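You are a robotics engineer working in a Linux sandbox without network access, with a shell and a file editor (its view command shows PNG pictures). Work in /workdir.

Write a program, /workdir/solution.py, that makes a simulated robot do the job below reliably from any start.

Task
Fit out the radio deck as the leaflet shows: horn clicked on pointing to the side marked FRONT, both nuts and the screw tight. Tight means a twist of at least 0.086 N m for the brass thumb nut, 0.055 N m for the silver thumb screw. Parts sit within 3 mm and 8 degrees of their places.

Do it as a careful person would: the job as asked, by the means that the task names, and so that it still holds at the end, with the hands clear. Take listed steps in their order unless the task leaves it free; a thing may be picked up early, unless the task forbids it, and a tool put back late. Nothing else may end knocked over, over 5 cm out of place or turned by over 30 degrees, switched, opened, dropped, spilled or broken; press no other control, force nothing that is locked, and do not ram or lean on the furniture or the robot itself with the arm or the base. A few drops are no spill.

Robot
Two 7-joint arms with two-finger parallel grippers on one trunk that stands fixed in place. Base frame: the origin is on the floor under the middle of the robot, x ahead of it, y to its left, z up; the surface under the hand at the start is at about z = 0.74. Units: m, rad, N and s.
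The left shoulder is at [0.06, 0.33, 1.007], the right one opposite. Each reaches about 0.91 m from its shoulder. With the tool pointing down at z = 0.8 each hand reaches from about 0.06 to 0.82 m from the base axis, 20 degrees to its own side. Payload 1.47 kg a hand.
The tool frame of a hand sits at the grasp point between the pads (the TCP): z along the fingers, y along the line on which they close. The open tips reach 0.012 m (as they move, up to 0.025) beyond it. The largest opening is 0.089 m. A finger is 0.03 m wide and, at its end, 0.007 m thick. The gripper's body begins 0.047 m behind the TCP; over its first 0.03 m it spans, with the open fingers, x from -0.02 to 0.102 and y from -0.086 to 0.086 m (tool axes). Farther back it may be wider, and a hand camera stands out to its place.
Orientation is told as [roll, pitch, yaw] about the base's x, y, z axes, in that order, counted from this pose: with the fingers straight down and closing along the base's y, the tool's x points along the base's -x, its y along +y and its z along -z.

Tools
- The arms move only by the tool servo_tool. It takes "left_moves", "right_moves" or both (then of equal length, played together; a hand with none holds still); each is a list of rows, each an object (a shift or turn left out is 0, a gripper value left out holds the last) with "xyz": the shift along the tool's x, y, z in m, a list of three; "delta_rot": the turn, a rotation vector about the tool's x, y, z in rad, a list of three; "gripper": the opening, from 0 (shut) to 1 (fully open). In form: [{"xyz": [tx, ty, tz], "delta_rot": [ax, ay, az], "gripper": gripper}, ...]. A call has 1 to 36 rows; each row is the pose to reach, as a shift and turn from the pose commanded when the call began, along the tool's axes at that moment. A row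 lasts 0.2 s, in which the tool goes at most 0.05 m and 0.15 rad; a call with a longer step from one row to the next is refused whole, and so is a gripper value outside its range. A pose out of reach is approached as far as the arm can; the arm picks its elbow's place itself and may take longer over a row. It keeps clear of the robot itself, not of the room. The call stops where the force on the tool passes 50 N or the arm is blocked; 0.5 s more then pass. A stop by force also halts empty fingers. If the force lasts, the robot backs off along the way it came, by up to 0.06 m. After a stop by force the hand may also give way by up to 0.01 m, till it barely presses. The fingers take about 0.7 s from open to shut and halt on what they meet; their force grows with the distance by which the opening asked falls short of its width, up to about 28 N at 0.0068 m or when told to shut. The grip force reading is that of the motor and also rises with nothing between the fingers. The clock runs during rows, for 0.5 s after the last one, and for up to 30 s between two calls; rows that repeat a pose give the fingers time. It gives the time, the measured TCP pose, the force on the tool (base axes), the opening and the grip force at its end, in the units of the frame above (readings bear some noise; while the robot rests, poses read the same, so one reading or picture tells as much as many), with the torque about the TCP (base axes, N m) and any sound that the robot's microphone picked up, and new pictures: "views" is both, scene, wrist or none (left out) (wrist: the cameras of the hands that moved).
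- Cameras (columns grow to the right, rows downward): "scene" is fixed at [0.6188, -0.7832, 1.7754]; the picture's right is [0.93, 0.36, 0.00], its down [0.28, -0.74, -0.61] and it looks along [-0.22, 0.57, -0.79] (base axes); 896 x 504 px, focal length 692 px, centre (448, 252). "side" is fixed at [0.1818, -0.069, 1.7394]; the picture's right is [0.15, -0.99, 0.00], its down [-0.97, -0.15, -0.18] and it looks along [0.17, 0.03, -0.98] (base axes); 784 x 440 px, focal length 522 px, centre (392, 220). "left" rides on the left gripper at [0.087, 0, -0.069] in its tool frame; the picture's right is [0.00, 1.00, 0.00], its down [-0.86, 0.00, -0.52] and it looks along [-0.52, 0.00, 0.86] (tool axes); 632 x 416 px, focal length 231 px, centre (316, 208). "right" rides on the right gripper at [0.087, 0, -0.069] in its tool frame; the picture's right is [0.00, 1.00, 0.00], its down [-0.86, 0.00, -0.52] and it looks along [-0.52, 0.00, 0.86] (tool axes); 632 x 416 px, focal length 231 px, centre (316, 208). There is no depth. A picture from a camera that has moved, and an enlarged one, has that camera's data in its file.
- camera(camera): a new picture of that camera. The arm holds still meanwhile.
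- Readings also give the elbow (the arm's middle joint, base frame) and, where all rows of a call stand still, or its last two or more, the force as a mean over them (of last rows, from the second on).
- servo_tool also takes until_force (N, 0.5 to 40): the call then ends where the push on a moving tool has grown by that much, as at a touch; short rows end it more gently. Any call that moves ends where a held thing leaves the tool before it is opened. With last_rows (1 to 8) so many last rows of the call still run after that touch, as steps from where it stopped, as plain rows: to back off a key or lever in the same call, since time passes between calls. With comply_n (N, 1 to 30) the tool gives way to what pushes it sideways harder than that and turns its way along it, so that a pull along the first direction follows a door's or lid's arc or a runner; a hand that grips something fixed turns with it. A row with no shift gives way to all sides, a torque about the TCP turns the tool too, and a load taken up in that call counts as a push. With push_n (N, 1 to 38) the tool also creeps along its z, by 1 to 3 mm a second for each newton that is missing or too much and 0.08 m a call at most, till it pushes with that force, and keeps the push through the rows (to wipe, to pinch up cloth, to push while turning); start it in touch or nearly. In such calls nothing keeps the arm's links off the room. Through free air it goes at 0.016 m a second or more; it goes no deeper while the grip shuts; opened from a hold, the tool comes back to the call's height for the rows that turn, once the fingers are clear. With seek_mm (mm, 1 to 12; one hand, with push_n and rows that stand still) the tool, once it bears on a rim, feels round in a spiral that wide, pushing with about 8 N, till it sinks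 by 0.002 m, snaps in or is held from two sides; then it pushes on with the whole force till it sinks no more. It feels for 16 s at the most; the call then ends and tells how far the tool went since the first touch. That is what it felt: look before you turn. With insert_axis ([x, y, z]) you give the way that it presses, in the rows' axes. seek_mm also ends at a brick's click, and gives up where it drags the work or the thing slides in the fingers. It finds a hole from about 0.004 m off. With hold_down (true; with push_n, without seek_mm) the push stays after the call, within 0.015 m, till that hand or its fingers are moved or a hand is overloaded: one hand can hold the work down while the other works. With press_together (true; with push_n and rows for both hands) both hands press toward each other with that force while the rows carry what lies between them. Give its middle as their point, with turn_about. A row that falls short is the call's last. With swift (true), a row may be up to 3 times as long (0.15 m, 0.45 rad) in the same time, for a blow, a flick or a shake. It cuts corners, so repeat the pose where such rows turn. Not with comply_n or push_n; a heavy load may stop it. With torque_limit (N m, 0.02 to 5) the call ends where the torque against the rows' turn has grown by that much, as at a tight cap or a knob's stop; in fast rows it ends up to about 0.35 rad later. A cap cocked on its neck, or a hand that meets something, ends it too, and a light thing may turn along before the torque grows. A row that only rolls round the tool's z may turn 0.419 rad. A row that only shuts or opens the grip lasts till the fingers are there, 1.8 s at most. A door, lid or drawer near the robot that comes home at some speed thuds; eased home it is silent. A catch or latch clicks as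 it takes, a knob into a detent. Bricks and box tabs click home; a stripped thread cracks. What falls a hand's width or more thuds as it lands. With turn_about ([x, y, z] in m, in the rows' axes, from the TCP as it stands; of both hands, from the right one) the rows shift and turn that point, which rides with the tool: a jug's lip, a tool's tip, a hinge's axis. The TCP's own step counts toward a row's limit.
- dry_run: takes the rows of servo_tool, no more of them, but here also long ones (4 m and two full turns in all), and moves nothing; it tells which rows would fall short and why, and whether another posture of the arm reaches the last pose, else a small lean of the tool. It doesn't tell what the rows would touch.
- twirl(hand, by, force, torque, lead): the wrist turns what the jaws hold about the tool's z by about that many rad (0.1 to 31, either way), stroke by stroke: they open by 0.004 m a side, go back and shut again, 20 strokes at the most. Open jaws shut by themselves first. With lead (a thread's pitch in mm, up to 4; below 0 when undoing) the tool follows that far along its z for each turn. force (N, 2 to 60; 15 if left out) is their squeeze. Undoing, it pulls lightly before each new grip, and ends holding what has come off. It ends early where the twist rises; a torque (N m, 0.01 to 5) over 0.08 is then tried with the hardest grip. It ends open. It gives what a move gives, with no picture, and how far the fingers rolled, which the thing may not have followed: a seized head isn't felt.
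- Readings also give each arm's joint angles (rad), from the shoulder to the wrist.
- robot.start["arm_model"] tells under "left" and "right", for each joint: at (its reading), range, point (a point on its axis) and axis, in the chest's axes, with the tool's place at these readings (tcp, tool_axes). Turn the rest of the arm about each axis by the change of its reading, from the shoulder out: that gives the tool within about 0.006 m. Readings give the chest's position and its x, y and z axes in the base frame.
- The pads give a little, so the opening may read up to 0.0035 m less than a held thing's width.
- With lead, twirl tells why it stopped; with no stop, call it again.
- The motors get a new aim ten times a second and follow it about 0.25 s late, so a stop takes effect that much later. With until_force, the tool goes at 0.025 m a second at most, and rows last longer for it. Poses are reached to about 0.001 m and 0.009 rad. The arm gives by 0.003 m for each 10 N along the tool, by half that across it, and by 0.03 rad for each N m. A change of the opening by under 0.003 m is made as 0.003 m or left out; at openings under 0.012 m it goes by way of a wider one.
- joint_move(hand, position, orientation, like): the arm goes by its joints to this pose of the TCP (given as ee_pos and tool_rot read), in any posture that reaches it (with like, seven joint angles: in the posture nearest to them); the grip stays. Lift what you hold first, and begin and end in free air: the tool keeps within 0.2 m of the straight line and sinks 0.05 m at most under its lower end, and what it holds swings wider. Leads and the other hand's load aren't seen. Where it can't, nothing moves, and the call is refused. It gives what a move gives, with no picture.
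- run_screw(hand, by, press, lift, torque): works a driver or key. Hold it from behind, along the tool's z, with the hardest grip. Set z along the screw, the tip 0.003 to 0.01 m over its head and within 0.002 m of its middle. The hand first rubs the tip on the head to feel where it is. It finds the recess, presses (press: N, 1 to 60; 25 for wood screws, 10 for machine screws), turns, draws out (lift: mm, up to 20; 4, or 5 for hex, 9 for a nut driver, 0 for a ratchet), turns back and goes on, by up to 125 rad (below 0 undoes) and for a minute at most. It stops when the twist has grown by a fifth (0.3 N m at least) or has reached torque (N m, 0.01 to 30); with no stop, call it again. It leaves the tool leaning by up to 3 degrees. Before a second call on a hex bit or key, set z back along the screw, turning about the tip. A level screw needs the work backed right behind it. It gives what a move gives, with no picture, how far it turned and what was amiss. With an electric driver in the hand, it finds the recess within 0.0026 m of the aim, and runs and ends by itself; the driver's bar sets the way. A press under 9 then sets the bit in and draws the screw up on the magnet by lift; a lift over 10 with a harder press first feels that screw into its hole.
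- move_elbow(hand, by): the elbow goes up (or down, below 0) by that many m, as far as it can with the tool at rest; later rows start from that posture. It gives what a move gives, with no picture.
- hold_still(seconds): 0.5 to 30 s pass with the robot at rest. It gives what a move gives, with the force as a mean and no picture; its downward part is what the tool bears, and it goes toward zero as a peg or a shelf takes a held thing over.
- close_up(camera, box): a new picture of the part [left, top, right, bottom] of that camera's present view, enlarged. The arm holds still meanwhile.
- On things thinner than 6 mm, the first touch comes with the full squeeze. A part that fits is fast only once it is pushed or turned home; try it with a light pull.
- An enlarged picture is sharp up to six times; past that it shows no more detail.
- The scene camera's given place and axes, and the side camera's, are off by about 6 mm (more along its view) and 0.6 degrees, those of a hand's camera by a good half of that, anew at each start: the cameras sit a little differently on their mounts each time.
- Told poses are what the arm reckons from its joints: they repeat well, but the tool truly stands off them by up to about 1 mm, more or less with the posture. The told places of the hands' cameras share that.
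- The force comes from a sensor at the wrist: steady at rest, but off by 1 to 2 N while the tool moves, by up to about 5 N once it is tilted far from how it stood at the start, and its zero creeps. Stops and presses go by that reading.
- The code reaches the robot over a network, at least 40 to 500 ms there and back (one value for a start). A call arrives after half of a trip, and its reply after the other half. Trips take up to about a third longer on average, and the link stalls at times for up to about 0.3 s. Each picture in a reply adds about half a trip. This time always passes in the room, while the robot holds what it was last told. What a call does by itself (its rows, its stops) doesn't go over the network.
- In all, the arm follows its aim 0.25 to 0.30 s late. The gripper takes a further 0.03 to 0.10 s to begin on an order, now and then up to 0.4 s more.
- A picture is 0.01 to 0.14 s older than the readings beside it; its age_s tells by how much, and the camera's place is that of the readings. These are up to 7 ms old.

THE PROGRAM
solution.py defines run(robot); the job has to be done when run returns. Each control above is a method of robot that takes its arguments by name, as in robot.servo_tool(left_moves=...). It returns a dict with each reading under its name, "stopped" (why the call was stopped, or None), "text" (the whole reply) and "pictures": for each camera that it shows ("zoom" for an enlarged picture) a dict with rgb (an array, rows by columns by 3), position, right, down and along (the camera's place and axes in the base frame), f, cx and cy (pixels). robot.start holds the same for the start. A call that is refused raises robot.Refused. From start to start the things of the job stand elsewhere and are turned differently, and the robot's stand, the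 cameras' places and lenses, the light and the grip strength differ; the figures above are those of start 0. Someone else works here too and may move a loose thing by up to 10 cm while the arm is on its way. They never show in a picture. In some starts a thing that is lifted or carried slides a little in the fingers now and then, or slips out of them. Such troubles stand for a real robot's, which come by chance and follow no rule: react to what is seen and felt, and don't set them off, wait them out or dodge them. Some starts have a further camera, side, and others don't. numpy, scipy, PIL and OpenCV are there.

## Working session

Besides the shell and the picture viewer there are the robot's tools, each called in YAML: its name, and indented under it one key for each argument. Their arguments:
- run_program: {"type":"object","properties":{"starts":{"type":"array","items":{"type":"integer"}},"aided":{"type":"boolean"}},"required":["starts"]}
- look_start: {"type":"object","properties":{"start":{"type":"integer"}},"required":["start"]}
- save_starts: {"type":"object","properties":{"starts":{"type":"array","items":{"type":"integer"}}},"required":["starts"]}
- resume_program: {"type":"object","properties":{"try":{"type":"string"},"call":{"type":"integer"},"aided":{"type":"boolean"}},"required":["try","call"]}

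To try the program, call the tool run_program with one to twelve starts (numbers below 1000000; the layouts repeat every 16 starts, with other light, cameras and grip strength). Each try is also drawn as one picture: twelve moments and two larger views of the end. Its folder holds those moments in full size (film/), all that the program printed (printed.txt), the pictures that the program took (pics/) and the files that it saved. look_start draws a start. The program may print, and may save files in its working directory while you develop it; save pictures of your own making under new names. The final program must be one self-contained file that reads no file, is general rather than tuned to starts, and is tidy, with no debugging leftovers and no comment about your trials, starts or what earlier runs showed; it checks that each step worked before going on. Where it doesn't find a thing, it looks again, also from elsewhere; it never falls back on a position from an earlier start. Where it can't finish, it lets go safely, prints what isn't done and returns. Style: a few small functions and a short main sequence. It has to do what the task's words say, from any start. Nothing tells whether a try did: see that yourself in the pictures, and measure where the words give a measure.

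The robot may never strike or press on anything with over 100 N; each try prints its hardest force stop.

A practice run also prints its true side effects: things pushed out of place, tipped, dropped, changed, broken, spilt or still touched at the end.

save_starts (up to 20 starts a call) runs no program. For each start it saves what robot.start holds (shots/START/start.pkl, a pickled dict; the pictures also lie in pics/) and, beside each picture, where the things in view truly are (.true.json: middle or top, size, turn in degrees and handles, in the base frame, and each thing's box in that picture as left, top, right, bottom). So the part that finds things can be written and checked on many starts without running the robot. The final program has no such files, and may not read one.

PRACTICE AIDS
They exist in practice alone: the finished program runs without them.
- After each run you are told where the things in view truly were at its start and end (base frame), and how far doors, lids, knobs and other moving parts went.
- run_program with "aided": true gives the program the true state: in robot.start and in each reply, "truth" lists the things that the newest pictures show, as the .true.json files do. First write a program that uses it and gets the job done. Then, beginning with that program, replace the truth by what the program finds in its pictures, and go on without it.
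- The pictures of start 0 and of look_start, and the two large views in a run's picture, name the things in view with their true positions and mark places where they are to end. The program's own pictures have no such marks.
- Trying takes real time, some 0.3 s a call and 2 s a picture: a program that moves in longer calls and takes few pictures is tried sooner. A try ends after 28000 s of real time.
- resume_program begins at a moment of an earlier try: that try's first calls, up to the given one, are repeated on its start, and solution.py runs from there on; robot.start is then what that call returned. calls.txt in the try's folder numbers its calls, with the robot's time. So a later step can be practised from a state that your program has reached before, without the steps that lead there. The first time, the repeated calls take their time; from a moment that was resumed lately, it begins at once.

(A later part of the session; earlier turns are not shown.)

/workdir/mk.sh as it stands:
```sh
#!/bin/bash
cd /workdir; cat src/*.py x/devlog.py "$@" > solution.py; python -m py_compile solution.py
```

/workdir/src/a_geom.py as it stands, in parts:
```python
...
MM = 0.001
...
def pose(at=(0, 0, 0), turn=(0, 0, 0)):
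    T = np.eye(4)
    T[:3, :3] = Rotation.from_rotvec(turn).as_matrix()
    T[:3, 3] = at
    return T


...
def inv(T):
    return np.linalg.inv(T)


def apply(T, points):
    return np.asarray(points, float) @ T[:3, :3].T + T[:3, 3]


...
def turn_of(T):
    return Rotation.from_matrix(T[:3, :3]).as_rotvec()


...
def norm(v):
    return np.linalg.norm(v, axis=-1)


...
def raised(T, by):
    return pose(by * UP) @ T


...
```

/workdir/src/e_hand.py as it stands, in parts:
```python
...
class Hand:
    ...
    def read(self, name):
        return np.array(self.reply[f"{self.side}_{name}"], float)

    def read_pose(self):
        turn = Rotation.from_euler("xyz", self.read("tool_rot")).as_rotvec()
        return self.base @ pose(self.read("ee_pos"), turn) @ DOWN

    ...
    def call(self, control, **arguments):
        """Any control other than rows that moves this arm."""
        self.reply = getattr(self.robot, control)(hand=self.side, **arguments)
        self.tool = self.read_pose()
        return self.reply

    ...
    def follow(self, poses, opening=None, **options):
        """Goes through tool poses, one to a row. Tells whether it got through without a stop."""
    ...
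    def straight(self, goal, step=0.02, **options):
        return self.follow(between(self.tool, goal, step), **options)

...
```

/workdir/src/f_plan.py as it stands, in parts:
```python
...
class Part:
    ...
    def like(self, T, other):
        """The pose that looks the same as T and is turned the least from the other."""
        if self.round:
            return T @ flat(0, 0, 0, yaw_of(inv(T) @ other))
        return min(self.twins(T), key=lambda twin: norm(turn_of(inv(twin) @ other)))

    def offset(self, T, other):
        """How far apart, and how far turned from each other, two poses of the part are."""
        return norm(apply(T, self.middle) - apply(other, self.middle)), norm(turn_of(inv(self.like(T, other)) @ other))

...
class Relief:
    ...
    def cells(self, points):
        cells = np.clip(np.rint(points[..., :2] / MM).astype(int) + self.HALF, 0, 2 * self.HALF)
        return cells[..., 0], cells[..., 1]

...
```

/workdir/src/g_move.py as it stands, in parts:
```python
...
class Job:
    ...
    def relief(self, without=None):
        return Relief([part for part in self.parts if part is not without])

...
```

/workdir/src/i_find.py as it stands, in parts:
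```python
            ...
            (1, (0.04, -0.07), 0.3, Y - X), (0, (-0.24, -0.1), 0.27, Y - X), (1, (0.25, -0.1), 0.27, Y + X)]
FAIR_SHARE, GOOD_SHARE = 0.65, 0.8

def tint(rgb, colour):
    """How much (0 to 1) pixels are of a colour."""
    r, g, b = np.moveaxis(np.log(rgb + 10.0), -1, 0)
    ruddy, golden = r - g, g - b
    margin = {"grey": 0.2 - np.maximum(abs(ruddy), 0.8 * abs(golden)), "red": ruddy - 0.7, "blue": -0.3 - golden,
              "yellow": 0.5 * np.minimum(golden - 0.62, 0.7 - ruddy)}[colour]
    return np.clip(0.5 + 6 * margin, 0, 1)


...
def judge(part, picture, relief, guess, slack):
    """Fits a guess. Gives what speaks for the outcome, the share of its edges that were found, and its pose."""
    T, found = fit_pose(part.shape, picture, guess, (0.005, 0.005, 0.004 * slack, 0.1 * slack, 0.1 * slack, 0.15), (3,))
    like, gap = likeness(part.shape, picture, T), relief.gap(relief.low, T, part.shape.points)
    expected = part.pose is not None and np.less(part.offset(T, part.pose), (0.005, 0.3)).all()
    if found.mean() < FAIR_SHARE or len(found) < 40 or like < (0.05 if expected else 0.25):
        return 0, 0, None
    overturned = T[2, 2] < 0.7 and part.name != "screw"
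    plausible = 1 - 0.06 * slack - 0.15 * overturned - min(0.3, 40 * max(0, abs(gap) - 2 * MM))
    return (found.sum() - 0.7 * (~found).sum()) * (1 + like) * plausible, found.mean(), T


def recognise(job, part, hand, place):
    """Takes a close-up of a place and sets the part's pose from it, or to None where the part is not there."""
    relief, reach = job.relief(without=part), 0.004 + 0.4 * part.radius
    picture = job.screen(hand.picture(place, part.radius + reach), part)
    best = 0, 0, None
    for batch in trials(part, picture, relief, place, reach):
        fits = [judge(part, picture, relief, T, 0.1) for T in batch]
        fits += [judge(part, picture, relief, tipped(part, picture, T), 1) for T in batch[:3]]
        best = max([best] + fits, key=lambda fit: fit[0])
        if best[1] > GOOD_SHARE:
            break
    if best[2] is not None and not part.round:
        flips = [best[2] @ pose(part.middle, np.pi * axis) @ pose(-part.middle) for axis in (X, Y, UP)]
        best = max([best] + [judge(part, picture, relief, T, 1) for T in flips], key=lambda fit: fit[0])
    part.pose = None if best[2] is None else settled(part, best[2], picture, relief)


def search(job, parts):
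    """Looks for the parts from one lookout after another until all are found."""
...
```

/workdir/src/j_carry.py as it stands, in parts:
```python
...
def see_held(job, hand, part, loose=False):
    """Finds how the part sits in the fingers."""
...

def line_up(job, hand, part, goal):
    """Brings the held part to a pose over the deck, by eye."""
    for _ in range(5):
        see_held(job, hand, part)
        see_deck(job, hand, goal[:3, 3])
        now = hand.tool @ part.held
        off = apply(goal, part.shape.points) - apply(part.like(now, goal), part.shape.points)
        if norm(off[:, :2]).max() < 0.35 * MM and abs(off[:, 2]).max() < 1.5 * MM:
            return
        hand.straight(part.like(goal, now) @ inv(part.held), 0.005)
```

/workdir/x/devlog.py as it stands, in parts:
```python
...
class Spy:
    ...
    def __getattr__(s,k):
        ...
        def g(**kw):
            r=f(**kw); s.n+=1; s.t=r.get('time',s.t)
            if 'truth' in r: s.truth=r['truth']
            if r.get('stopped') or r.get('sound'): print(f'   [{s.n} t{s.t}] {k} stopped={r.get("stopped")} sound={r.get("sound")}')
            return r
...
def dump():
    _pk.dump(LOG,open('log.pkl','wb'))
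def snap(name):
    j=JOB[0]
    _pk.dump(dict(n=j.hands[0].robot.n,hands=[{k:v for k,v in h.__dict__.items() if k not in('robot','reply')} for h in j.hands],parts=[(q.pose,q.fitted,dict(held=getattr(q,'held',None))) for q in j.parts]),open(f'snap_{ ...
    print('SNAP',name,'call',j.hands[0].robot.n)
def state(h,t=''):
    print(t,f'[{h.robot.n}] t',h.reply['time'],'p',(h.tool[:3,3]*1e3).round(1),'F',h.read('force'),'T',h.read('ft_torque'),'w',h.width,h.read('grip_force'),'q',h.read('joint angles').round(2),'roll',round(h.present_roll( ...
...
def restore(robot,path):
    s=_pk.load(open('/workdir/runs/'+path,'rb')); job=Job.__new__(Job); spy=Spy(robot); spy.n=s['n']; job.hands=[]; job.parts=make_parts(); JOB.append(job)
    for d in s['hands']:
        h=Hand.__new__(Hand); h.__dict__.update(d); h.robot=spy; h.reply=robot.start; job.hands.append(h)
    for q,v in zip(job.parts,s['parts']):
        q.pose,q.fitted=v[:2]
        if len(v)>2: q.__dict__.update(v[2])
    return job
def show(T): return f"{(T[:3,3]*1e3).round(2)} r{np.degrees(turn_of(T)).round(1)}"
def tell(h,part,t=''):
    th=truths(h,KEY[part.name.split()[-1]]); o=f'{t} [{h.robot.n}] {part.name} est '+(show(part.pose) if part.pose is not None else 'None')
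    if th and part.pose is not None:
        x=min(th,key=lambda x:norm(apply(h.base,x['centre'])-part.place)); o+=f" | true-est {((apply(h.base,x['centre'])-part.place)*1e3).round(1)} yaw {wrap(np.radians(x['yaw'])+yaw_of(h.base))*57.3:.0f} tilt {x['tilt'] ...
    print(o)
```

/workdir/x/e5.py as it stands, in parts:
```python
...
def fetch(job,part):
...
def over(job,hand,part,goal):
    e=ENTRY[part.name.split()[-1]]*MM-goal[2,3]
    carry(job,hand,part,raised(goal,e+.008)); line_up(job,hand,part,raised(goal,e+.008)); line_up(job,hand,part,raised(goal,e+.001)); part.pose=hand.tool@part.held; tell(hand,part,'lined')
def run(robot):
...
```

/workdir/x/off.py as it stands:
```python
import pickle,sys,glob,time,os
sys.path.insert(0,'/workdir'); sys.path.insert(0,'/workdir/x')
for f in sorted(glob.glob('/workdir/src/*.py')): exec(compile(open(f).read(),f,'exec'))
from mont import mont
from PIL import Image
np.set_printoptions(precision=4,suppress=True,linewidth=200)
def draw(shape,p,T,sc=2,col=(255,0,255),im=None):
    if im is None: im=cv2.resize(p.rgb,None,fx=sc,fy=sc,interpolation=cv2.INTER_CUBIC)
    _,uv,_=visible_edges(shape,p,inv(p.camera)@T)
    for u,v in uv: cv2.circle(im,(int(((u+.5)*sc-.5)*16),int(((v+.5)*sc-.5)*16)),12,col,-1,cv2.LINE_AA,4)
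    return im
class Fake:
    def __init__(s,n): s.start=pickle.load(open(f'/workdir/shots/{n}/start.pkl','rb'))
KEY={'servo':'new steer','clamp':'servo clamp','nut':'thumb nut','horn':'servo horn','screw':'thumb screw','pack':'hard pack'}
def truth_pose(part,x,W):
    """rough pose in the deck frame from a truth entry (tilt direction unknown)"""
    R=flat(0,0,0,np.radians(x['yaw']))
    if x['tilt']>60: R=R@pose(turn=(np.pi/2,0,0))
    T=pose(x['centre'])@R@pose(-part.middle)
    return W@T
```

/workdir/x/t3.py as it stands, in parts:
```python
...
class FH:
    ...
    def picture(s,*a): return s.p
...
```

View /workdir/v/a.png

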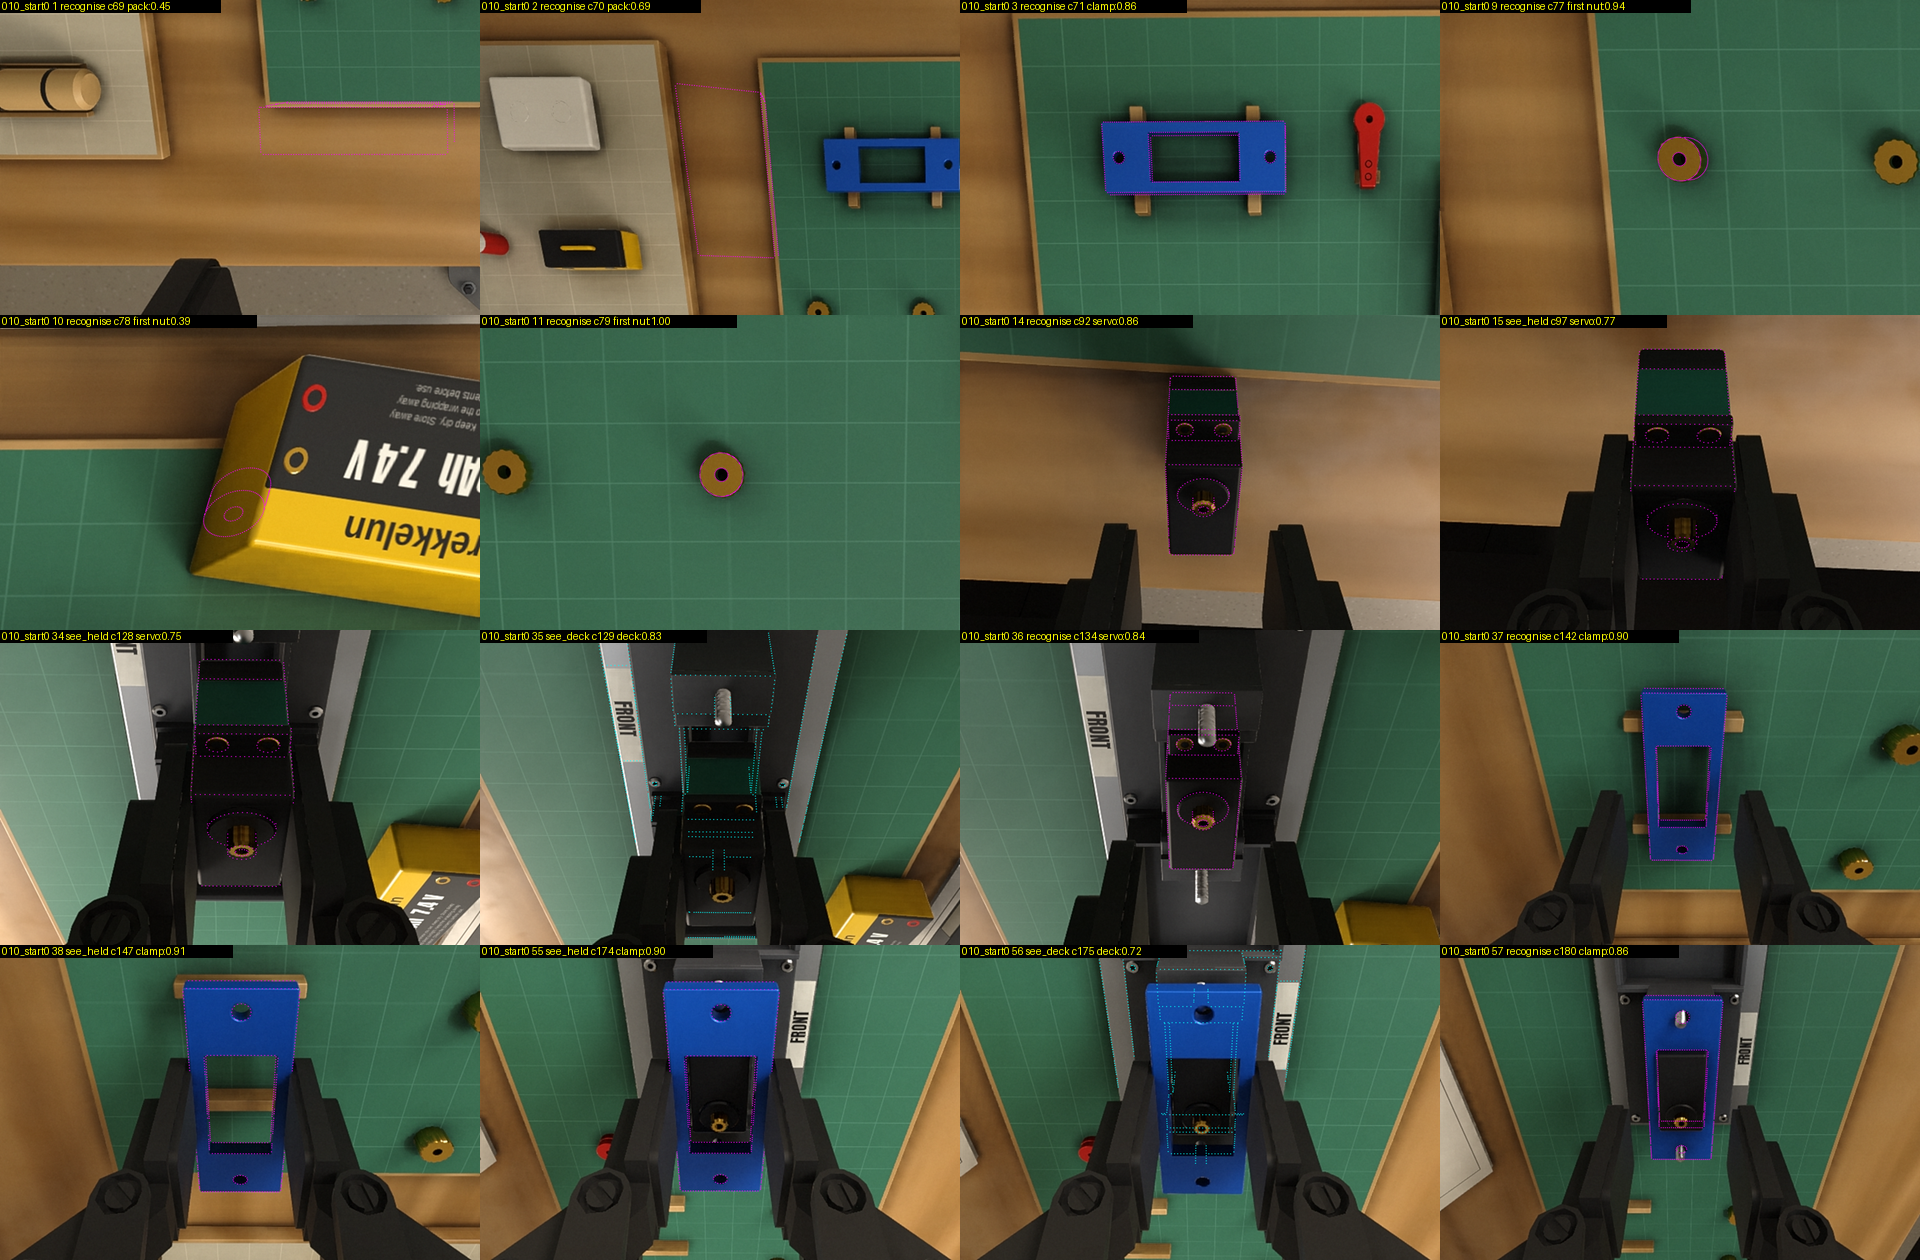

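```bash
cd /workdir && python - <<'E'
s=open('src/i_find.py').read()
s=s.replace('''"yellow": 0.5 * np.minimum(golden - 0.62, 0.7 - ruddy)}''','''"yellow": 0.7 * np.minimum(golden - np.maximum(0.5, 0.33 + 1.3 * ruddy), 0.4 + 2 * ruddy)}''')
a=s.index('    expected = part.pose'); b=s.index('def recognise')
s=s[:a]+'''    expected = part.pose is not None and np.less(part.offset(T, part.pose), (0.005, 0.3)).all()
    odd = int(T[2, 2] < 0.7 and part.name != "screw") + int(relief.exact[relief.cells(T[:3, 3])] > 0.01)
    plausible = 1 - 0.06 * slack - 0.15 * odd - min(0.25, 30 * max(0, abs(gap) - 2 * MM))
    if found.mean() * (1 if expected else plausible) < FAIR_SHARE or len(found) < 40 or like < (0.05 if expected else 0.25):
        return 0, 0, None
    return (found.sum() - 0.7 * (~found).sum()) * (1 + like) * plausible, found.mean(), T


'''+s[b:]
s=s.replace("0.65, 0.8","0.63, 0.8")
open('src/i_find.py','w').write(s)
s=open('x/devlog.py').read()
s+='''
_lu_see=see_deck
def see_deck(job,hand,point):
    b=hand.base; _lu_see(job,hand,point); q=[q for q in job.parts if getattr(q,'held',None) is not None]
    if VERBOSE and q: print('     deck',((hand.base@inv(b))[:3,3]*1e3).round(2),'held',(q[0].held[:3,3]*1e3).round(2),'now',show(hand.tool@q[0].held))
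VERBOSE=1
'''
open('x/devlog.py','w').write(s)
s=open('x/e5.py').read()
open('x/e5.py','w').write(s[:s.index('def run')])
E
cat > x/e6.py <<'E'
def short(h): return ' | '.join(l for l in h.reply['text'].split('\n') if not l.startswith(('left_','right_','chest','time')))
def run(robot):
    job=restore(robot,'010_start0/snap_done_clamp.pkl')
    try:
        for p in job.parts: p.held=None
        for p in job.parts[5:]: p.pose=None
        search(job,job.parts)
        for p in job.parts[5:]: tell(job.hands[0],p,'found')
        snap('found')
        for part in job.parts[2:3]:
            hand,goal=fetch(job,part); over(job,hand,part,goal); snap('over_nut')
            state(hand,'before')
            hand.straight(raised(part.like(goal,part.pose),-.002)@inv(part.held),.001,until_force=3); state(hand,'down'); print(short(hand))
            part.pose=hand.tool@part.held; tell(hand,part,'down'); snap('down_nut')
            for k in range(3):
                hand.call('twirl',by=25,force=15,torque=.12,lead=.7); state(hand,'twirl'); print(short(hand)); hand.picture(part.place,.02)
                tell(hand,part,'twirl')
    finally: dump()
E
./mk.sh x/e5.py x/e6.py; python x/t3.py 008_start0,008_start1,008_start2,008_start5,008_start7,008_start9,008_start10,008_start14 | grep  "NONE\|absent\|r[1-3]" | grep -v "screw absent"
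```

```text
   pack absent, 1 proposals [[79.0, 90.0]]
   servo absent, 1 proposals [[98.0, -129.0]]
   nut r1 d1 e[ 0. -0.  0.] yaw0 tilt0/0 (0.96, 0.74) n2 1s
   nut r1 d1 e[0. 0. 0.] yaw179 tilt0/0 (1.0, 1.0) n2 1s
   nut r1 d2 e[-2. -2.  1.] yaw59 tilt0/0 (0.96, 0.96) n2 1s
   screw r2 d2 e[ 1.  1. -1.] yaw-69 tilt90/90 (0.93, 0.9) n8 2s
   horn rank0 d1 NONE [(0.51, 0.79), (0.36, 0.6), (0.44, 0.62), (0.44, 0.68), (0.42, 0.59), (0.86, 0.98), (0.32, 0.64), (0.5, 0.75), (0.41, 0.64), (0.32, 0.78), (0.38, 0.78), (0.4, 0.91), (0.42, 0.36), (0.9, 0.9), (0.32, 0.88), (0.39, 0.78)]
   nut r1 d1 e[-1. -0. -0.] yaw140 tilt0/0 (0.85, 1.0) n2 0s
   screw r1 d0 e[-1. -1. -3.] yaw3 tilt0/0 (0.8, 1.0) n8 2s
   screw r1 d1 e[-1. -1. -3.] yaw0 tilt0/0 (0.93, 0.96) n8 2s
   pack absent, 1 proposals [[39.0, -109.0]]
   nut r3 d2 e[-1. -0.  1.] yaw-27 tilt0/0 (0.9, 0.76) n2 1s
   nut r3 d1 e[-0. -0.  0.] yaw106 tilt0/0 (1.0, 1.0) n2 1s
   screw r2 d3 e[ 1. -1. -0.] yaw1 tilt90/90 (0.86, 0.9) n8 2s
```

resume_program:
  try: "010_start0"
  call: 180
  aided: true

```text
start 0: the program ran to its end; ended at 517 s after 59 calls; force stops 0; side effects: none; picture: runs/011_start0/film.png
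truly, at the start (base frame, m): new steering servo middle [0.325, -0.147, 0.766], turned -177.0 degrees; blue servo clamp middle [0.505, 0.166, 0.76], turned -90.0 degrees; yellow hard pack middle [0.55, -0.174, 0.762], turned 82.0 degrees; brass thumb nut middle [0.415, 0.22, 0.754], turned -90.0 degrees; brass thumb nut middle [0.414, 0.149, 0.754], turned 91.0 degrees; red servo horn middle [0.511, 0.085, 0.754], turned -90.0 degrees; silver thumb screw middle [0.398, -0.248, 0.756], turned 48.0 degrees; radio deck middle [0.46, -0.05, 0.778], turned -90.0 degrees; green parts board middle [0.46, -0.05, 0.749], turned -90.0 degrees; yellow tool chest middle [0.455, 0.365, 0.764], turned -90.0 degrees; radio deck leaflet middle [0.697, -0.101, 0.873], turned -90.0 degrees; beige tent roll middle [0.362, 0.37, 0.761], turned -90.0 degrees; white cool box lid middle [0.535, 0.38, 0.757], turned -90.0 degrees; red fire extinguisher middle [0.46, 0.435, 0.774], turned -90.0 degrees; green jerry can middle [0.375, 0.448, 0.774], turned -90.0 degrees
truly, at the end (base frame, m): new steering servo middle [0.46, -0.002, 0.788], turned -90.0 degrees; blue servo clamp middle [0.46, -0.002, 0.797], turned -90.0 degrees; yellow hard pack middle [0.55, -0.174, 0.762], turned 82.0 degrees; brass thumb nut middle [0.46, -0.037, 0.804], turned -125.0 degrees; brass thumb nut middle [0.414, 0.149, 0.754], turned 91.0 degrees; red servo horn middle [0.511, 0.085, 0.754], turned -90.0 degrees; silver thumb screw middle [0.398, -0.248, 0.756], turned 48.0 degrees; radio deck middle [0.46, -0.05, 0.778], turned -90.0 degrees; green parts board middle [0.46, -0.05, 0.749], turned -90.0 degrees; radio deck leaflet middle [0.697, -0.101, 0.873], turned -90.0 degrees; red jerry can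 middle [0.375, 0.5, 0.774], turned -90.0 degrees; green jerry can middle [0.375, 0.448, 0.774], turned -90.0 degrees; white gas bottle middle [0.46, 0.498, 0.772], turned -90.0 degrees; red fire extinguisher middle [0.46, 0.435, 0.774], turned -90.0 degrees; beige tent roll middle [0.362, 0.37, 0.761], turned -90.0 degrees; yellow tool chest middle [0.455, 0.365, 0.764], turned -90.0 degrees
2.91  -0.33  64.7 ] r[-0.3  0.1 29.9]
     deck [-0.04 -0.07 -0.05] held [ 0.3   0.   25.24] now [-12.86   0.57  57.89] r[ 0.4 -0.3 29.9]
     deck [ 0.26 -0.   -0.08] held [ 0.33  0.   25.21] now [-13.19   0.03  58.98] r[-0.1  0.2 29.9]
lined [232] first nut est [-13.19   0.03  58.98] r[-0.1  0.2 29.9] | true-est [-0.3  0.6 -0.9] yaw -30 tilt 1
SNAP over_nut call 232
before [232] t 362.9 p [-13.1   0.2  84.2] F [ 0.4  0.1 -0.4] T [-0.01  0.07 -0.02] w 0.0147 27.7 q [ 0.28  0.29  0.36  2.1  -0.13  0.79  0.21] roll -0.1 
   [233 t365.4] servo_tool stopped=stopped in row 6 (right hand): the force on the tool changed by as much as was asked; the commanded pose now lies on the row's line, as far along as the tool got sound=None
down [233] t 365.4 p [-13.1   1.2  79.1] F [0.6 0.1 0. ] T [ 0.03  0.03 -0.02] w 0.0147 28.7 q [ 0.28  0.3   0.36  2.1  -0.14  0.77  0.21] roll -0.1 stopped in row 6 (right hand): the force on the tool changed by as much as was asked; the commanded pose now lies on the row's line, as far along as the tool got
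right joints allow a turn about the tool's z of: [2.967, -3.84] | stopped in row 6 (right hand): the force on the tool changed by as much as was asked; the commanded pose now lies on the row's line, as far along as the tool got
down [233] first nut est [-13.21   1.1   53.89] r[-0.1  0.1 30. ] | true-est [-0.3 -0.4 -0.8] yaw -30 tilt 0
SNAP down_nut call 233
twirl [234] t 425.7 p [-13.6   1.1  78.2] F [0.4 0.3 0.1] T [-0.03  0.07 -0.02] w 0.0235 0.0 q [ 0.7   0.28 -0.07  2.11  0.04  0.76  2.7 ] roll -2.72 
fingers rolled: 18.326 | strokes: 7
twirl [235] first nut est [-13.21   1.1   53.89] r[-0.1  0.1 30. ] | true-est [-0.3 -0.4 -2.8] yaw 8 tilt 0
twirl [236] t 495.1 p [-12.7   0.6  78.5] F [ 0.5  0.1 -0.2] T [ 0.    0.07 -0.03] w 0.0227 0.1 q [ 0.7   0.28 -0.08  2.12  0.04  0.75  2.7 ] roll -2.73 
fingers rolled: 18.85 | strokes: 7
twirl [237] first nut est [-13.21   1.1   53.89] r[-0.1  0.1 30. ] | true-est [-0.3 -0.4 -4.8] yaw 15 tilt 0
   [238 t517.0] twirl stopped=the twist at the wrist rose to the torque asked for sound=None
twirl [238] t 517.0 p [-12.5   0.5  78.5] F [0.3 0.  0. ] T [ 0.01  0.06 -0.02] w 0.0227 0.2 q [ 0.28  0.3   0.36  2.12 -0.14  0.75 -0.46] roll 0.57 the twist at the wrist rose to the torque asked for
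fingers rolled: 0.855 | strokes: 2 | stopped: the twist at the wrist rose to the torque asked for
twirl [239] first nut est [-13.21   1.1   53.89] r[-0.1  0.1 30. ] | true-est [-0.3 -0.4 -4.8] yaw -35 tilt 0
```

```bash
cd /workdir && head -22 runs/011_start0/printed.txt | cut -c1-200; python x/m.py 011_start0 list;  python x/m.py 011_start0 3,4,5,6,24,25,26,27 4 480 nofit
```

```text
found [200] screw est [204.33 -54.49   6.24] r[ 85.4 -33.5 -33.5] | true-est [-0.4 -2.6 -1.9] yaw 138 tilt 90
found [200] pack est [123.48  90.98  -0.36] r[ -0.   -0.  171.9] | true-est [ 0.4 -2.9 -1.9] yaw 172 tilt 0
SNAP found call 200
hover [205] first nut est [-270.29  -45.22   -0.06] r[-0.  0. 60.] | true-est [-0.7  0.7 -1.1] yaw 0 tilt 0
 [205] t 342.7 p [-269.   -43.    47.7] F [ 0.4  0.  -0.1] T [ 0.02  0.06 -0.01] w 0.0248 0.1 q [ 0.71  0.87  0.43  1.32 -0.38  1.03  0.15] roll 0.05 
took [209] t 349.5 p [-270.3  -45.2   50.8] F [ 0.2  0.1 -0.4] T [ 0.    0.04 -0.02] w 0.0147 27.1 q [ 0.71  0.86  0.42  1.32 -0.38  1.04  0.15] roll 0.05 
held shift [-0.01 -0.11  0.19] r[ 0.6 -0.  -0. ] in tool [-0.11 -0.01 25.68] r[-127.  -127.     0.7]
     deck [ 0.24 -0.05  0.07] held [-0.01 -0.01 25.55] now [-12.22  -0.67  64.4 ] r[ 0.2  0.3 29.9]
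     deck [ 0.16 -0.1   0.07] held [ 0.07 -0.   25.47] now [-12.9    0.42  65.62] r[-0.2  0.2 29.8]
     deck [-0.04 -0.15 -0.02] held [ 0.15  0.01 25.39] now [-13.7    0.23  65.82] r[ 0.3 -0.3 29.9]
     deck [0.01 0.27 0.08] held [ 0.24  0.   25.31] now [-12.91  -0.24  64.72] r[-0.2  0.2 29.9]
     deck [-0.02 -0.05  0.03] held [ 0.23  0.   25.29] now [-12.91  -0.33  64.7 ] r[-0.3  0.1 29.9]
     deck [-0.04 -0.07 -0.05] held [ 0.3   0.   25.24] now [-12.86   0.57  57.89] r[ 0.4 -0.3 29.9]
     deck [ 0.26 -0.   -0.08] held [ 0.33  0.   25.21] now [-13.19   0.03  58.98] r[-0.1  0.2 29.9]
lined [232] first nut est [-13.19   0.03  58.98] r[-0.1  0.2 29.9] | true-est [-0.3  0.6 -0.9] yaw -30 tilt 1
SNAP over_nut call 232
before [232] t 362.9 p [-13.1   0.2  84.2] F [ 0.4  0.1 -0.4] T [-0.01  0.07 -0.02] w 0.0147 27.7 q [ 0.28  0.29  0.36  2.1  -0.13  0.79  0.21] roll -0.1 
   [233 t365.4] servo_tool stopped=stopped in row 6 (right hand): the force on the tool changed by as much as was asked; the commanded pose now lies on the row's line, as far along as the tool got sou
down [233] t 365.4 p [-13.1   1.2  79.1] F [0.6 0.1 0. ] T [ 0.03  0.03 -0.02] w 0.0147 28.7 q [ 0.28  0.3   0.36  2.1  -0.14  0.77  0.21] roll -0.1 stopped in row 6 (right hand): the force on the too
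right joints allow a turn about the tool's z of: [2.967, -3.84] | stopped in row 6 (right hand): the force on the tool changed by as much as was asked; the commanded pose now lies on the row's line, a
down [233] first nut est [-13.21   1.1   53.89] r[-0.1  0.1 30. ] | true-est [-0.3 -0.4 -0.8] yaw -30 tilt 0
SNAP down_nut call 233
0:search 1:recognise 2:recognise 3:recognise 4:recognise 5:recognise 6:search 7:recognise 8:recognise 9:recognise 10:see_held 11:see_held 12:see_deck 13:see_held 14:see_deck 15:see_held 16:see_deck 17:see_held 18:see_deck 19:see_held 20:see_deck 21:see_held 22:see_deck 23:see_held 24:see_deck 25:run 26:run 27:run
```

View /workdir/v/a.png

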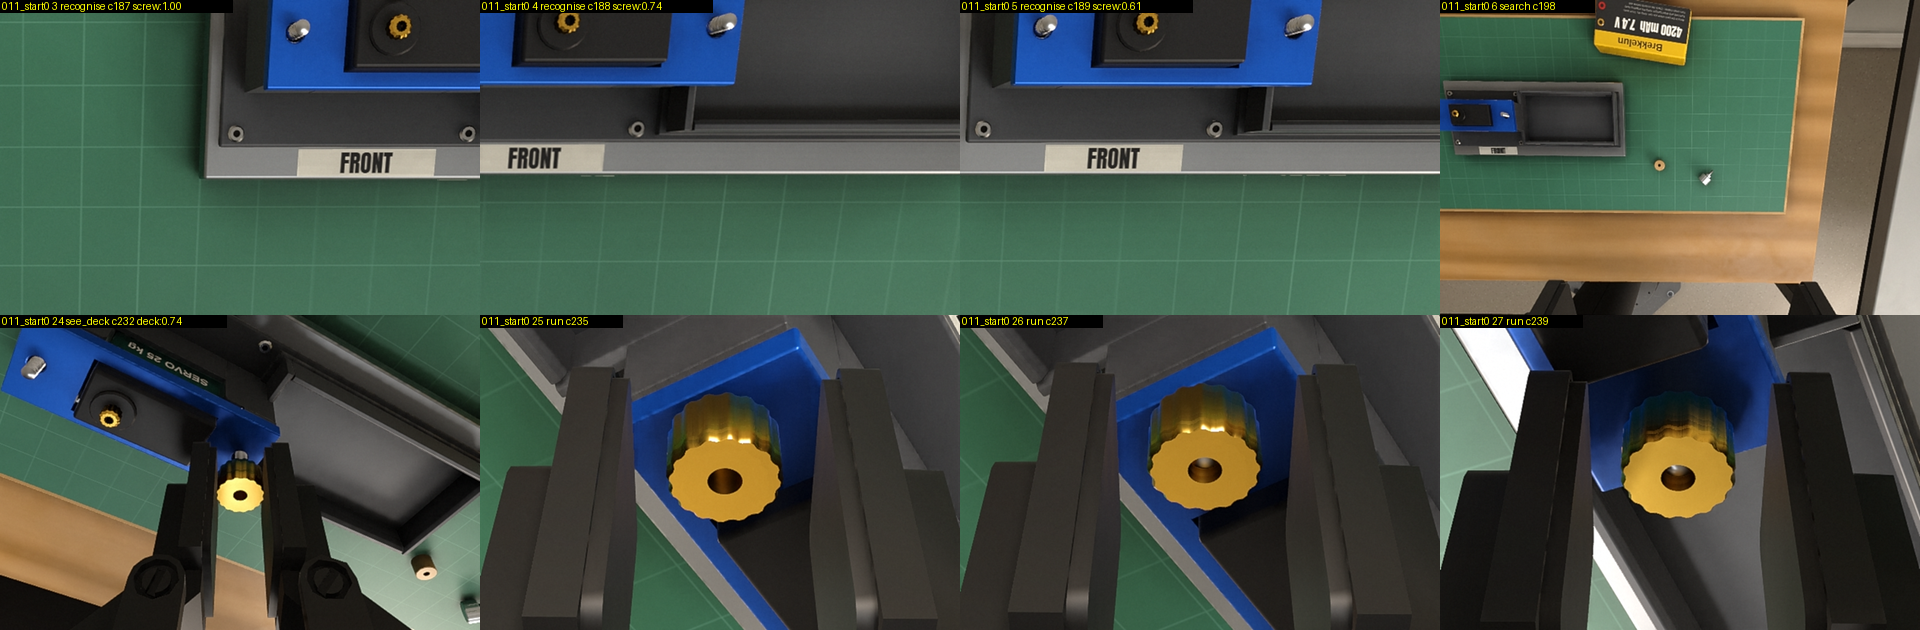

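```bash
cd /workdir && cat >> x/e5.py <<'E'
def short(h): return ' | '.join(l for l in h.reply['text'].split('\n') if not l.startswith(('left','right','chest','time')))
def brief(h,t=''): print(t,f'[{h.robot.n}] t',h.reply['time'],'p',(h.read_pose()[:3,3]*1e3).round(1),'F',h.read('force'),'T',h.read('ft_torque'),'w',h.width,short(h)[:230])
E
python - <<'E'
s=open('/workdir/x/devlog.py').read()
s=s.replace("if r.get('stopped') or r.get('sound'): print(","if r.get('sound') or (r.get('stopped') and 'as much as was asked' not in r['stopped'] and k!='twirl'): print(")
open('/workdir/x/devlog.py','w').write(s)
s=open('/workdir/src/j_carry.py').read()
s=s[:s.index('def line_up')]+'''def line_up(job, hand, part, goal, tries):
    """Brings the held part to a pose over the deck, by eye."""
    for attempt in range(tries):
        see_held(job, hand, part)
        see_deck(job, hand, goal[:3, 3])
        now = hand.tool @ part.held
        by = inv(now) @ part.like(goal, now)
        off = norm(apply(by, part.shape.points) - part.shape.points).max()
        if off < 0.6 * MM:
            return
        gain = 1 if off > 2 * MM else 0.6
        hand.straight(now @ pose(gain * by[:3, 3], gain * turn_of(by)) @ inv(part.held), 0.005)
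'''
open('/workdir/src/j_carry.py','w').write(s)
s=open('/workdir/x/e5.py').read()
s=s.replace("raised(goal,e+.008)); line_up(job,hand,part,raised(goal,e+.001))","raised(goal,e+.008),1); line_up(job,hand,part,raised(goal,e+.001),3)")
open('/workdir/x/e5.py','w').write(s)
E
cat > x/e6.py <<'E'
def run(robot):
    job=restore(robot,'011_start0/snap_down_nut.pkl'); hand=job.hands[1]; hand.tool=hand.read_pose(); hand.robot.n=239
    try:
        for p in job.parts: p.held=None
        job.parts[2].pose=pose((-.013,0,.0492)); hand.straight(raised(hand.tool,.03))
        part=job.parts[3]
        hand,goal=fetch(job,part); over(job,hand,part,goal); snap('over_nut2'); top=hand.tool
        for off in (1.0,1.7,2.5,0):
            hand.straight(raised(top,.002),.003); hand.straight(pose((0,off*MM,0))@top,.003)
            hand.straight(raised(hand.tool,-.008),.001,until_force=3); brief(hand,f'off {off}')
            if off>1:
                hand.follow([hand.tool]*4,push_n=5,seek_mm=4); brief(hand,'  seek')
        part.pose=hand.tool@part.held; tell(hand,part,'down'); snap('down_nut2')
        for k in range(4):
            hand.call('twirl',by=25,force=15,torque=.12,lead=.7); brief(hand,'twirl'); hand.picture(part.place,.03)
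            tell(hand,part,'twirl')
            if hand.reply['stopped']: break
        hand.straight(raised(hand.tool,.03)); part.pose=pose((-.083,0,.0492)); part.held=None; snap('nuts')
        recognise(job,job.parts[0],hand,job.parts[0].place); tell(hand,job.parts[0])
    finally: dump()
E
./mk.sh x/e5.py x/e6.py
```

```text
(no output)
```

resume_program:
  try: "011_start0"
  call: 239
  aided: true

```text
start 0: the program ran to its end; ended at 601 s after 39 calls; force stops 0; side effects: none; picture: runs/012_start0/film.png
truly, at the start (base frame, m): new steering servo middle [0.325, -0.147, 0.766], turned -177.0 degrees; blue servo clamp middle [0.505, 0.166, 0.76], turned -90.0 degrees; yellow hard pack middle [0.55, -0.174, 0.762], turned 82.0 degrees; brass thumb nut middle [0.415, 0.22, 0.754], turned -90.0 degrees; brass thumb nut middle [0.414, 0.149, 0.754], turned 91.0 degrees; red servo horn middle [0.511, 0.085, 0.754], turned -90.0 degrees; silver thumb screw middle [0.398, -0.248, 0.756], turned 48.0 degrees; radio deck middle [0.46, -0.05, 0.778], turned -90.0 degrees; green parts board middle [0.46, -0.05, 0.749], turned -90.0 degrees; yellow tool chest middle [0.455, 0.365, 0.764], turned -90.0 degrees; radio deck leaflet middle [0.697, -0.101, 0.873], turned -90.0 degrees; beige tent roll middle [0.362, 0.37, 0.761], turned -90.0 degrees; white cool box lid middle [0.535, 0.38, 0.757], turned -90.0 degrees; red fire extinguisher middle [0.46, 0.435, 0.774], turned -90.0 degrees; green jerry can middle [0.375, 0.448, 0.774], turned -90.0 degrees
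truly, at the end (base frame, m): new steering servo middle [0.458, -0.003, 0.788], turned -89.0 degrees; blue servo clamp middle [0.458, -0.002, 0.797], turned -89.0 degrees; yellow hard pack middle [0.55, -0.174, 0.762], turned 82.0 degrees; brass thumb nut middle [0.458, -0.038, 0.804], turned -124.0 degrees; brass thumb nut middle [0.462, 0.026, 0.807], turned -41.0 degrees; red servo horn middle [0.511, 0.085, 0.754], turned -90.0 degrees; silver thumb screw middle [0.398, -0.248, 0.756], turned 48.0 degrees; radio deck middle [0.458, -0.051, 0.778], turned -89.0 degrees; green parts board middle [0.46, -0.05, 0.749], turned -90.0 degrees; radio deck leaflet middle [0.697, -0.101, 0.873], turned -90.0 degrees; white gas bottle middle [0.46, 0.498, 0.772], turned -90.0 degrees; red fire extinguisher middle [0.46, 0.435, 0.774], turned -90.0 degrees; beige tent roll middle [0.362, 0.37, 0.761], turned -90.0 degrees; yellow tool chest middle [0.455, 0.365, 0.764], turned -90.0 degrees; roof rack middle [0.45, 0.671, 0.785], turned -90.0 degrees; blue cool box middle [0.535, 0.48, 0.765], turned -90.0 degrees
4] held [ 0.19  0.01 25.38] now [-83.73  -0.01  65.47] r[   0.1   -0.  -150.1]
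     deck [ 0.08 -0.14  0.09] held [ 0.22 -0.   25.34] now [-82.71   0.31  57.93] r[   0.1    0.  -150.1]
lined [260] second nut est [-82.71   0.31  57.93] r[   0.1    0.  -150.1] | true-est [-0.8  0.5 -0.7] yaw 151 tilt 0
SNAP over_nut2 call 260
off 1.0 [263] t 542.3 p [-83.9   1.5  81.5] F [ 0.   0.  -0.1] T [ 0.01  0.07 -0.03] w 0.0147 stopped in row 6 (right hand): the force on the tool changed by as much as was asked; the commanded pose now lies on the row's line, as far along as the tool got
off 1.7 [266] t 545.7 p [-82.6   1.9  82.1] F [ 0.5  0.2 -0.1] T [-0.01  0.07 -0.03] w 0.0147 stopped in row 4 (right hand): the force on the tool changed by as much as was asked; the commanded pose now lies on the row's line, as far along as the tool got
   [267 t554.0] servo_tool stopped=stopped in row 4 (right hand): it sank and bears again, or is held from two sides; the commanded pose is now the measured one sound=None
  seek [267] t 554.0 p [-84.2   0.1  78.9] F [ 1.  -0.6  0.2] T [-0.02  0.07 -0.01] w 0.0147 the right tool went since the first touch: [-0.0019, 0.0013, -0.0032] | stopped in row 4 (right hand): it sank and bears again, or is held from two sides; the commanded pose is now the measured one
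off 2.5 [270] t 557.5 p [-82.9   3.2  82.1] F [0.4 0.2 0.4] T [ 0.01  0.07 -0.03] w 0.0147 stopped in row 3 (right hand): the force on the tool changed by as much as was asked; the commanded pose now lies on the row's line, as far along as the tool got
  seek [271] t 574.7 p [-72.7   8.6  80.2] F [2.8 1.2 5.2] T [-0.09  0.02 -0.01] w 0.0147 the right tool went since the first touch: [0.0055, -0.0102, -0.0017]
off 0 [274] t 580.4 p [-83.1  -1.9  80.4] F [-0.3  2.9 -0.3] T [ 0.07  0.05 -0.03] w 0.0147 stopped in row 5 (right hand): the force on the tool changed by as much as was asked; the commanded pose now lies on the row's line, as far along as the tool got
down [274] second nut est [-83.28  -1.95  55.05] r[  -0.5   -0.2 -149.8] | true-est [-0.2 -0.3  0.1] yaw 152 tilt 0
SNAP down_nut2 call 274
twirl [275] t 599.0 p [-80.7  -3.5  89.1] F [ 0.4 -0.1  0.9] T [ 0.01  0.04 -0.04] w 0.0 fingers rolled: 2.618 | strokes: 2 | stopped: the grip shut on nothing
twirl [276] second nut est [-83.28  -1.95  55.05] r[  -0.5   -0.2 -149.8] | true-est [ 5.8  3.7 -0.9] yaw 48 tilt 17
SNAP nuts call 277
 [278] servo est [-52.21  -0.69  22.48] r[0.  0.  0.5] | true-est [ 3.7 -0.5 -7. ] yaw 1 tilt 0
```

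```bash
cd /workdir && cat > x/e6.py <<'E'
def run(robot):
    job=restore(robot,'012_start0/snap_over_nut2.pkl'); hand=job.hands[1]; part=job.parts[3]
    try:
        top=hand.tool; rng=np.random.default_rng(1)
        def look(): 
            c=hand.tool; hand.picture(part.place,.01); a=hand.tool; hand.tool=c; return a
        hand.straight(raised(top,.012),.004); a=look()
        for d in [(0,0,-3),(0,0,-3),(.5,0,-1),(.5,0,-1),(-.5,0,-1),(0,.5,-1),(0,-.5,-1),(.4,0,0),(.4,0,0),(-.4,0,0),(-.4,0,0),(0,.4,0),(0,.4,0),(0,-.4,0),(0,-.4,0),(0,0,3),(0,0,-1),(0,0,-1)]:
            hand.straight(pose(np.array(d)*MM)@hand.tool,.004); b=look(); r=hand.read_pose()
            print(d,'moved',((b-a)[:3,3]*1e3).round(2),'err',((b-hand.tool)[:3,3]*1e3).round(2),'rot',np.degrees(turn_of(b@inv(hand.tool)))[:2].round(2),'read',((r-b)[:3,3]*1e3).round(2)); a=b
        for mode in ('seek','comply'):
          for off in ((1.1,0),(0,-1.2),(-.8,.8)):
            hand.straight(raised(top,.004),.003); see_deck(job,hand,part.seat[:3,3]); hand.straight(pose((off[0]*MM,off[1]*MM,0))@top,.003)
            hand.straight(raised(hand.tool,-.008),.001,until_force=3); brief(hand,f'off {off}')
            if mode=='seek': hand.follow([hand.tool]*4,push_n=5,seek_mm=2)
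            else: hand.follow([hand.tool]*10,push_n=4,comply_n=1)
            brief(hand,'  '+mode); hand.straight(raised(hand.tool,.006),.002)
    finally: dump()
E
sed -i "s/'as much as was asked' not in r\['stopped'\]/'as much as was asked' not in r['stopped'] and 'it sank' not in r['stopped']/" x/devlog.py
sed -i "s/short(h)\[:230\]/short(h).replace('the force on the tool changed by as much as was asked; the commanded pose now lies on the row\\\\'s line, as far along as the tool got','touch').replace('; the commanded pose is now the measured one','')[:230]/" x/e5.py
./mk.sh x/e5.py x/e6.py
```

```text
(no output)
```

resume_program:
  try: "012_start0"
  call: 260
  aided: false

```text
start 0: the program ran to its end; ended at 640 s after 74 calls; force stops 0; side effects: sd nut1 is still touched; picture: runs/013_start0/film.png
truly, at the start (base frame, m): new steering servo middle [0.325, -0.147, 0.766], turned -177.0 degrees; blue servo clamp middle [0.505, 0.166, 0.76], turned -90.0 degrees; yellow hard pack middle [0.55, -0.174, 0.762], turned 82.0 degrees; brass thumb nut middle [0.415, 0.22, 0.754], turned -90.0 degrees; brass thumb nut middle [0.414, 0.149, 0.754], turned 91.0 degrees; red servo horn middle [0.511, 0.085, 0.754], turned -90.0 degrees; silver thumb screw middle [0.398, -0.248, 0.756], turned 48.0 degrees; radio deck middle [0.46, -0.05, 0.778], turned -90.0 degrees; green parts board middle [0.46, -0.05, 0.749], turned -90.0 degrees; yellow tool chest middle [0.455, 0.365, 0.764], turned -90.0 degrees; radio deck leaflet middle [0.697, -0.101, 0.873], turned -90.0 degrees; beige tent roll middle [0.362, 0.37, 0.761], turned -90.0 degrees; white cool box lid middle [0.535, 0.38, 0.757], turned -90.0 degrees; red fire extinguisher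 middle [0.46, 0.435, 0.774], turned -90.0 degrees; green jerry can middle [0.375, 0.448, 0.774], turned -90.0 degrees
truly, at the end (base frame, m): new steering servo middle [0.458, -0.002, 0.788], turned -89.0 degrees; blue servo clamp middle [0.459, -0.002, 0.797], turned -89.0 degrees; yellow hard pack middle [0.55, -0.174, 0.762], turned 82.0 degrees; brass thumb nut middle [0.459, -0.037, 0.804], turned -124.0 degrees; brass thumb nut middle [0.458, 0.032, 0.811], turned 66.0 degrees; red servo horn middle [0.511, 0.085, 0.754], turned -90.0 degrees; silver thumb screw middle [0.398, -0.248, 0.756], turned 48.0 degrees; radio deck middle [0.459, -0.05, 0.778], turned -89.0 degrees; green parts board middle [0.46, -0.05, 0.749], turned -90.0 degrees; red jerry can middle [0.375, 0.5, 0.774], turned -90.0 degrees; green jerry can middle [0.375, 0.448, 0.774], turned -90.0 degrees; radio deck leaflet middle [0.697, -0.101, 0.873], turned -90.0 degrees; white gas bottle middle [0.46, 0.498, 0.772], turned -90.0 degrees; red fire extinguisher middle [0.46, 0.435, 0.774], turned -90.0 degrees; beige tent roll middle [0.362, 0.37, 0.761], turned -90.0 degrees; yellow tool chest middle [0.455, 0.365, 0.764], turned -90.0 degrees
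0, 0, -1) moved [ 0.25 -0.03 -1.34] err [-0.09  0.13  0.28] rot [0.01 0.  ] read [-0.92  0.44  0.23]
(0, 0, -1) moved [-0.23 -0.14 -1.18] err [-0.32 -0.01  0.11] rot [-0.01  0.  ] read [-0.39  0.58  0.11]
     deck [-0.07  0.   -0.01] held [ 0.22 -0.   25.34] now [-83.52   0.04  62.32] r[   0.     0.1 -150. ]
off (1.1, 0) [302] t 560.7 p [-81.8   0.9  82.1] F [0.5 0.3 0.3] T [-0.02  0.07 -0.03] w 0.0147 stopped in row 4 (right hand): touch
  seek [303] t 568.4 p [-83.9  -0.1  78.8] F [ 1.3 -0.3  0.3] T [ 0.02  0.01 -0.04] w 0.0147 the right tool went since the first touch: [-0.0015, 0.002, -0.0032] | stopped in row 4 (right hand): it sank and bears again, or is held from two sides
     deck [0.18 0.83 0.01] held [ 0.22 -0.   25.34] now [-82.45   1.16  61.83] r[   0.3   -0.2 -150.4]
off (0, -1.2) [308] t 573.2 p [-83.   -0.6  82.1] F [0.3 0.1 0.3] T [ 0.02  0.04 -0.02] w 0.0147 stopped in row 4 (right hand): touch
  seek [309] t 591.1 p [-83.3   0.5  78.5] F [ 0.5 -1.2  6.8] T [ 0.01  0.06 -0.03] w 0.0147 the right tool went since the first touch: [0.0, -0.0002, -0.0003]
     deck [ 0.01  0.18 -0.22] held [ 0.22 -0.   25.34] now [-81.6    0.05  62.43] r[   0.1   -0.4 -150.3]
off (-0.8, 0.8) [314] t 597.1 p [-83.6   1.   78.4] F [ 0.2  0.2 -0.1] T [-0.02  0.07 -0.03] w 0.0147 stopped in row 7 (right hand): touch
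  seek [315] t 614.3 p [-84.    1.1  78.3] F [-2.  -3.3  6. ] T [-0.14  0.11 -0.03] w 0.0147 the right tool went since the first touch: [0.0001, 0.0003, -0.0001]
     deck [-0.09 -0.21  0.12] held [ 0.22 -0.   25.34] now [-82.89   0.19  60.53] r[  -0.5    0.  -149.3]
off (1.1, 0) [320] t 619.3 p [-82.6   1.2  81.4] F [0.4 0.2 0.3] T [ 0.    0.05 -0.02] w 0.0147 stopped in row 4 (right hand): touch
  comply [321] t 621.9 p [-83.7   0.5  78.2] F [0.4 0.5 3.6] T [ 0.02  0.13 -0.02] w 0.0147 
     deck [-0.03  0.19 -0.05] held [ 0.22 -0.   25.34] now [-82.18  -1.28  60.67] r[   0.2    0.  -150.4]
off (0, -1.2) [326] t 627.5 p [-84.    0.4  78.2] F [0.  0.9 0.9] T [-0.01  0.06 -0.02] w 0.0147 stopped in row 7 (right hand): touch
  comply [327] t 630.2 p [-83.9   0.5  78.2] F [1.  1.1 3.5] T [-0.06  0.12  0.  ] w 0.0147 
     deck [-0.14  0.18  0.05] held [ 0.22 -0.   25.34] now [-81.04  -0.97  59.24] r[   0.    -0.4 -150. ]
off (-0.8, 0.8) [332] t 635.6 p [-84.2   1.7  81. ] F [-0.2  0.3  0.3] T [-0.03  0.03 -0.03] w 0.0147 stopped in row 5 (right hand): touch
  comply [333] t 638.2 p [-84.3   0.9  78.5] F [-1.6 -1.4  5.6] T [-0.13  0.11 -0.02] w 0.0147
```

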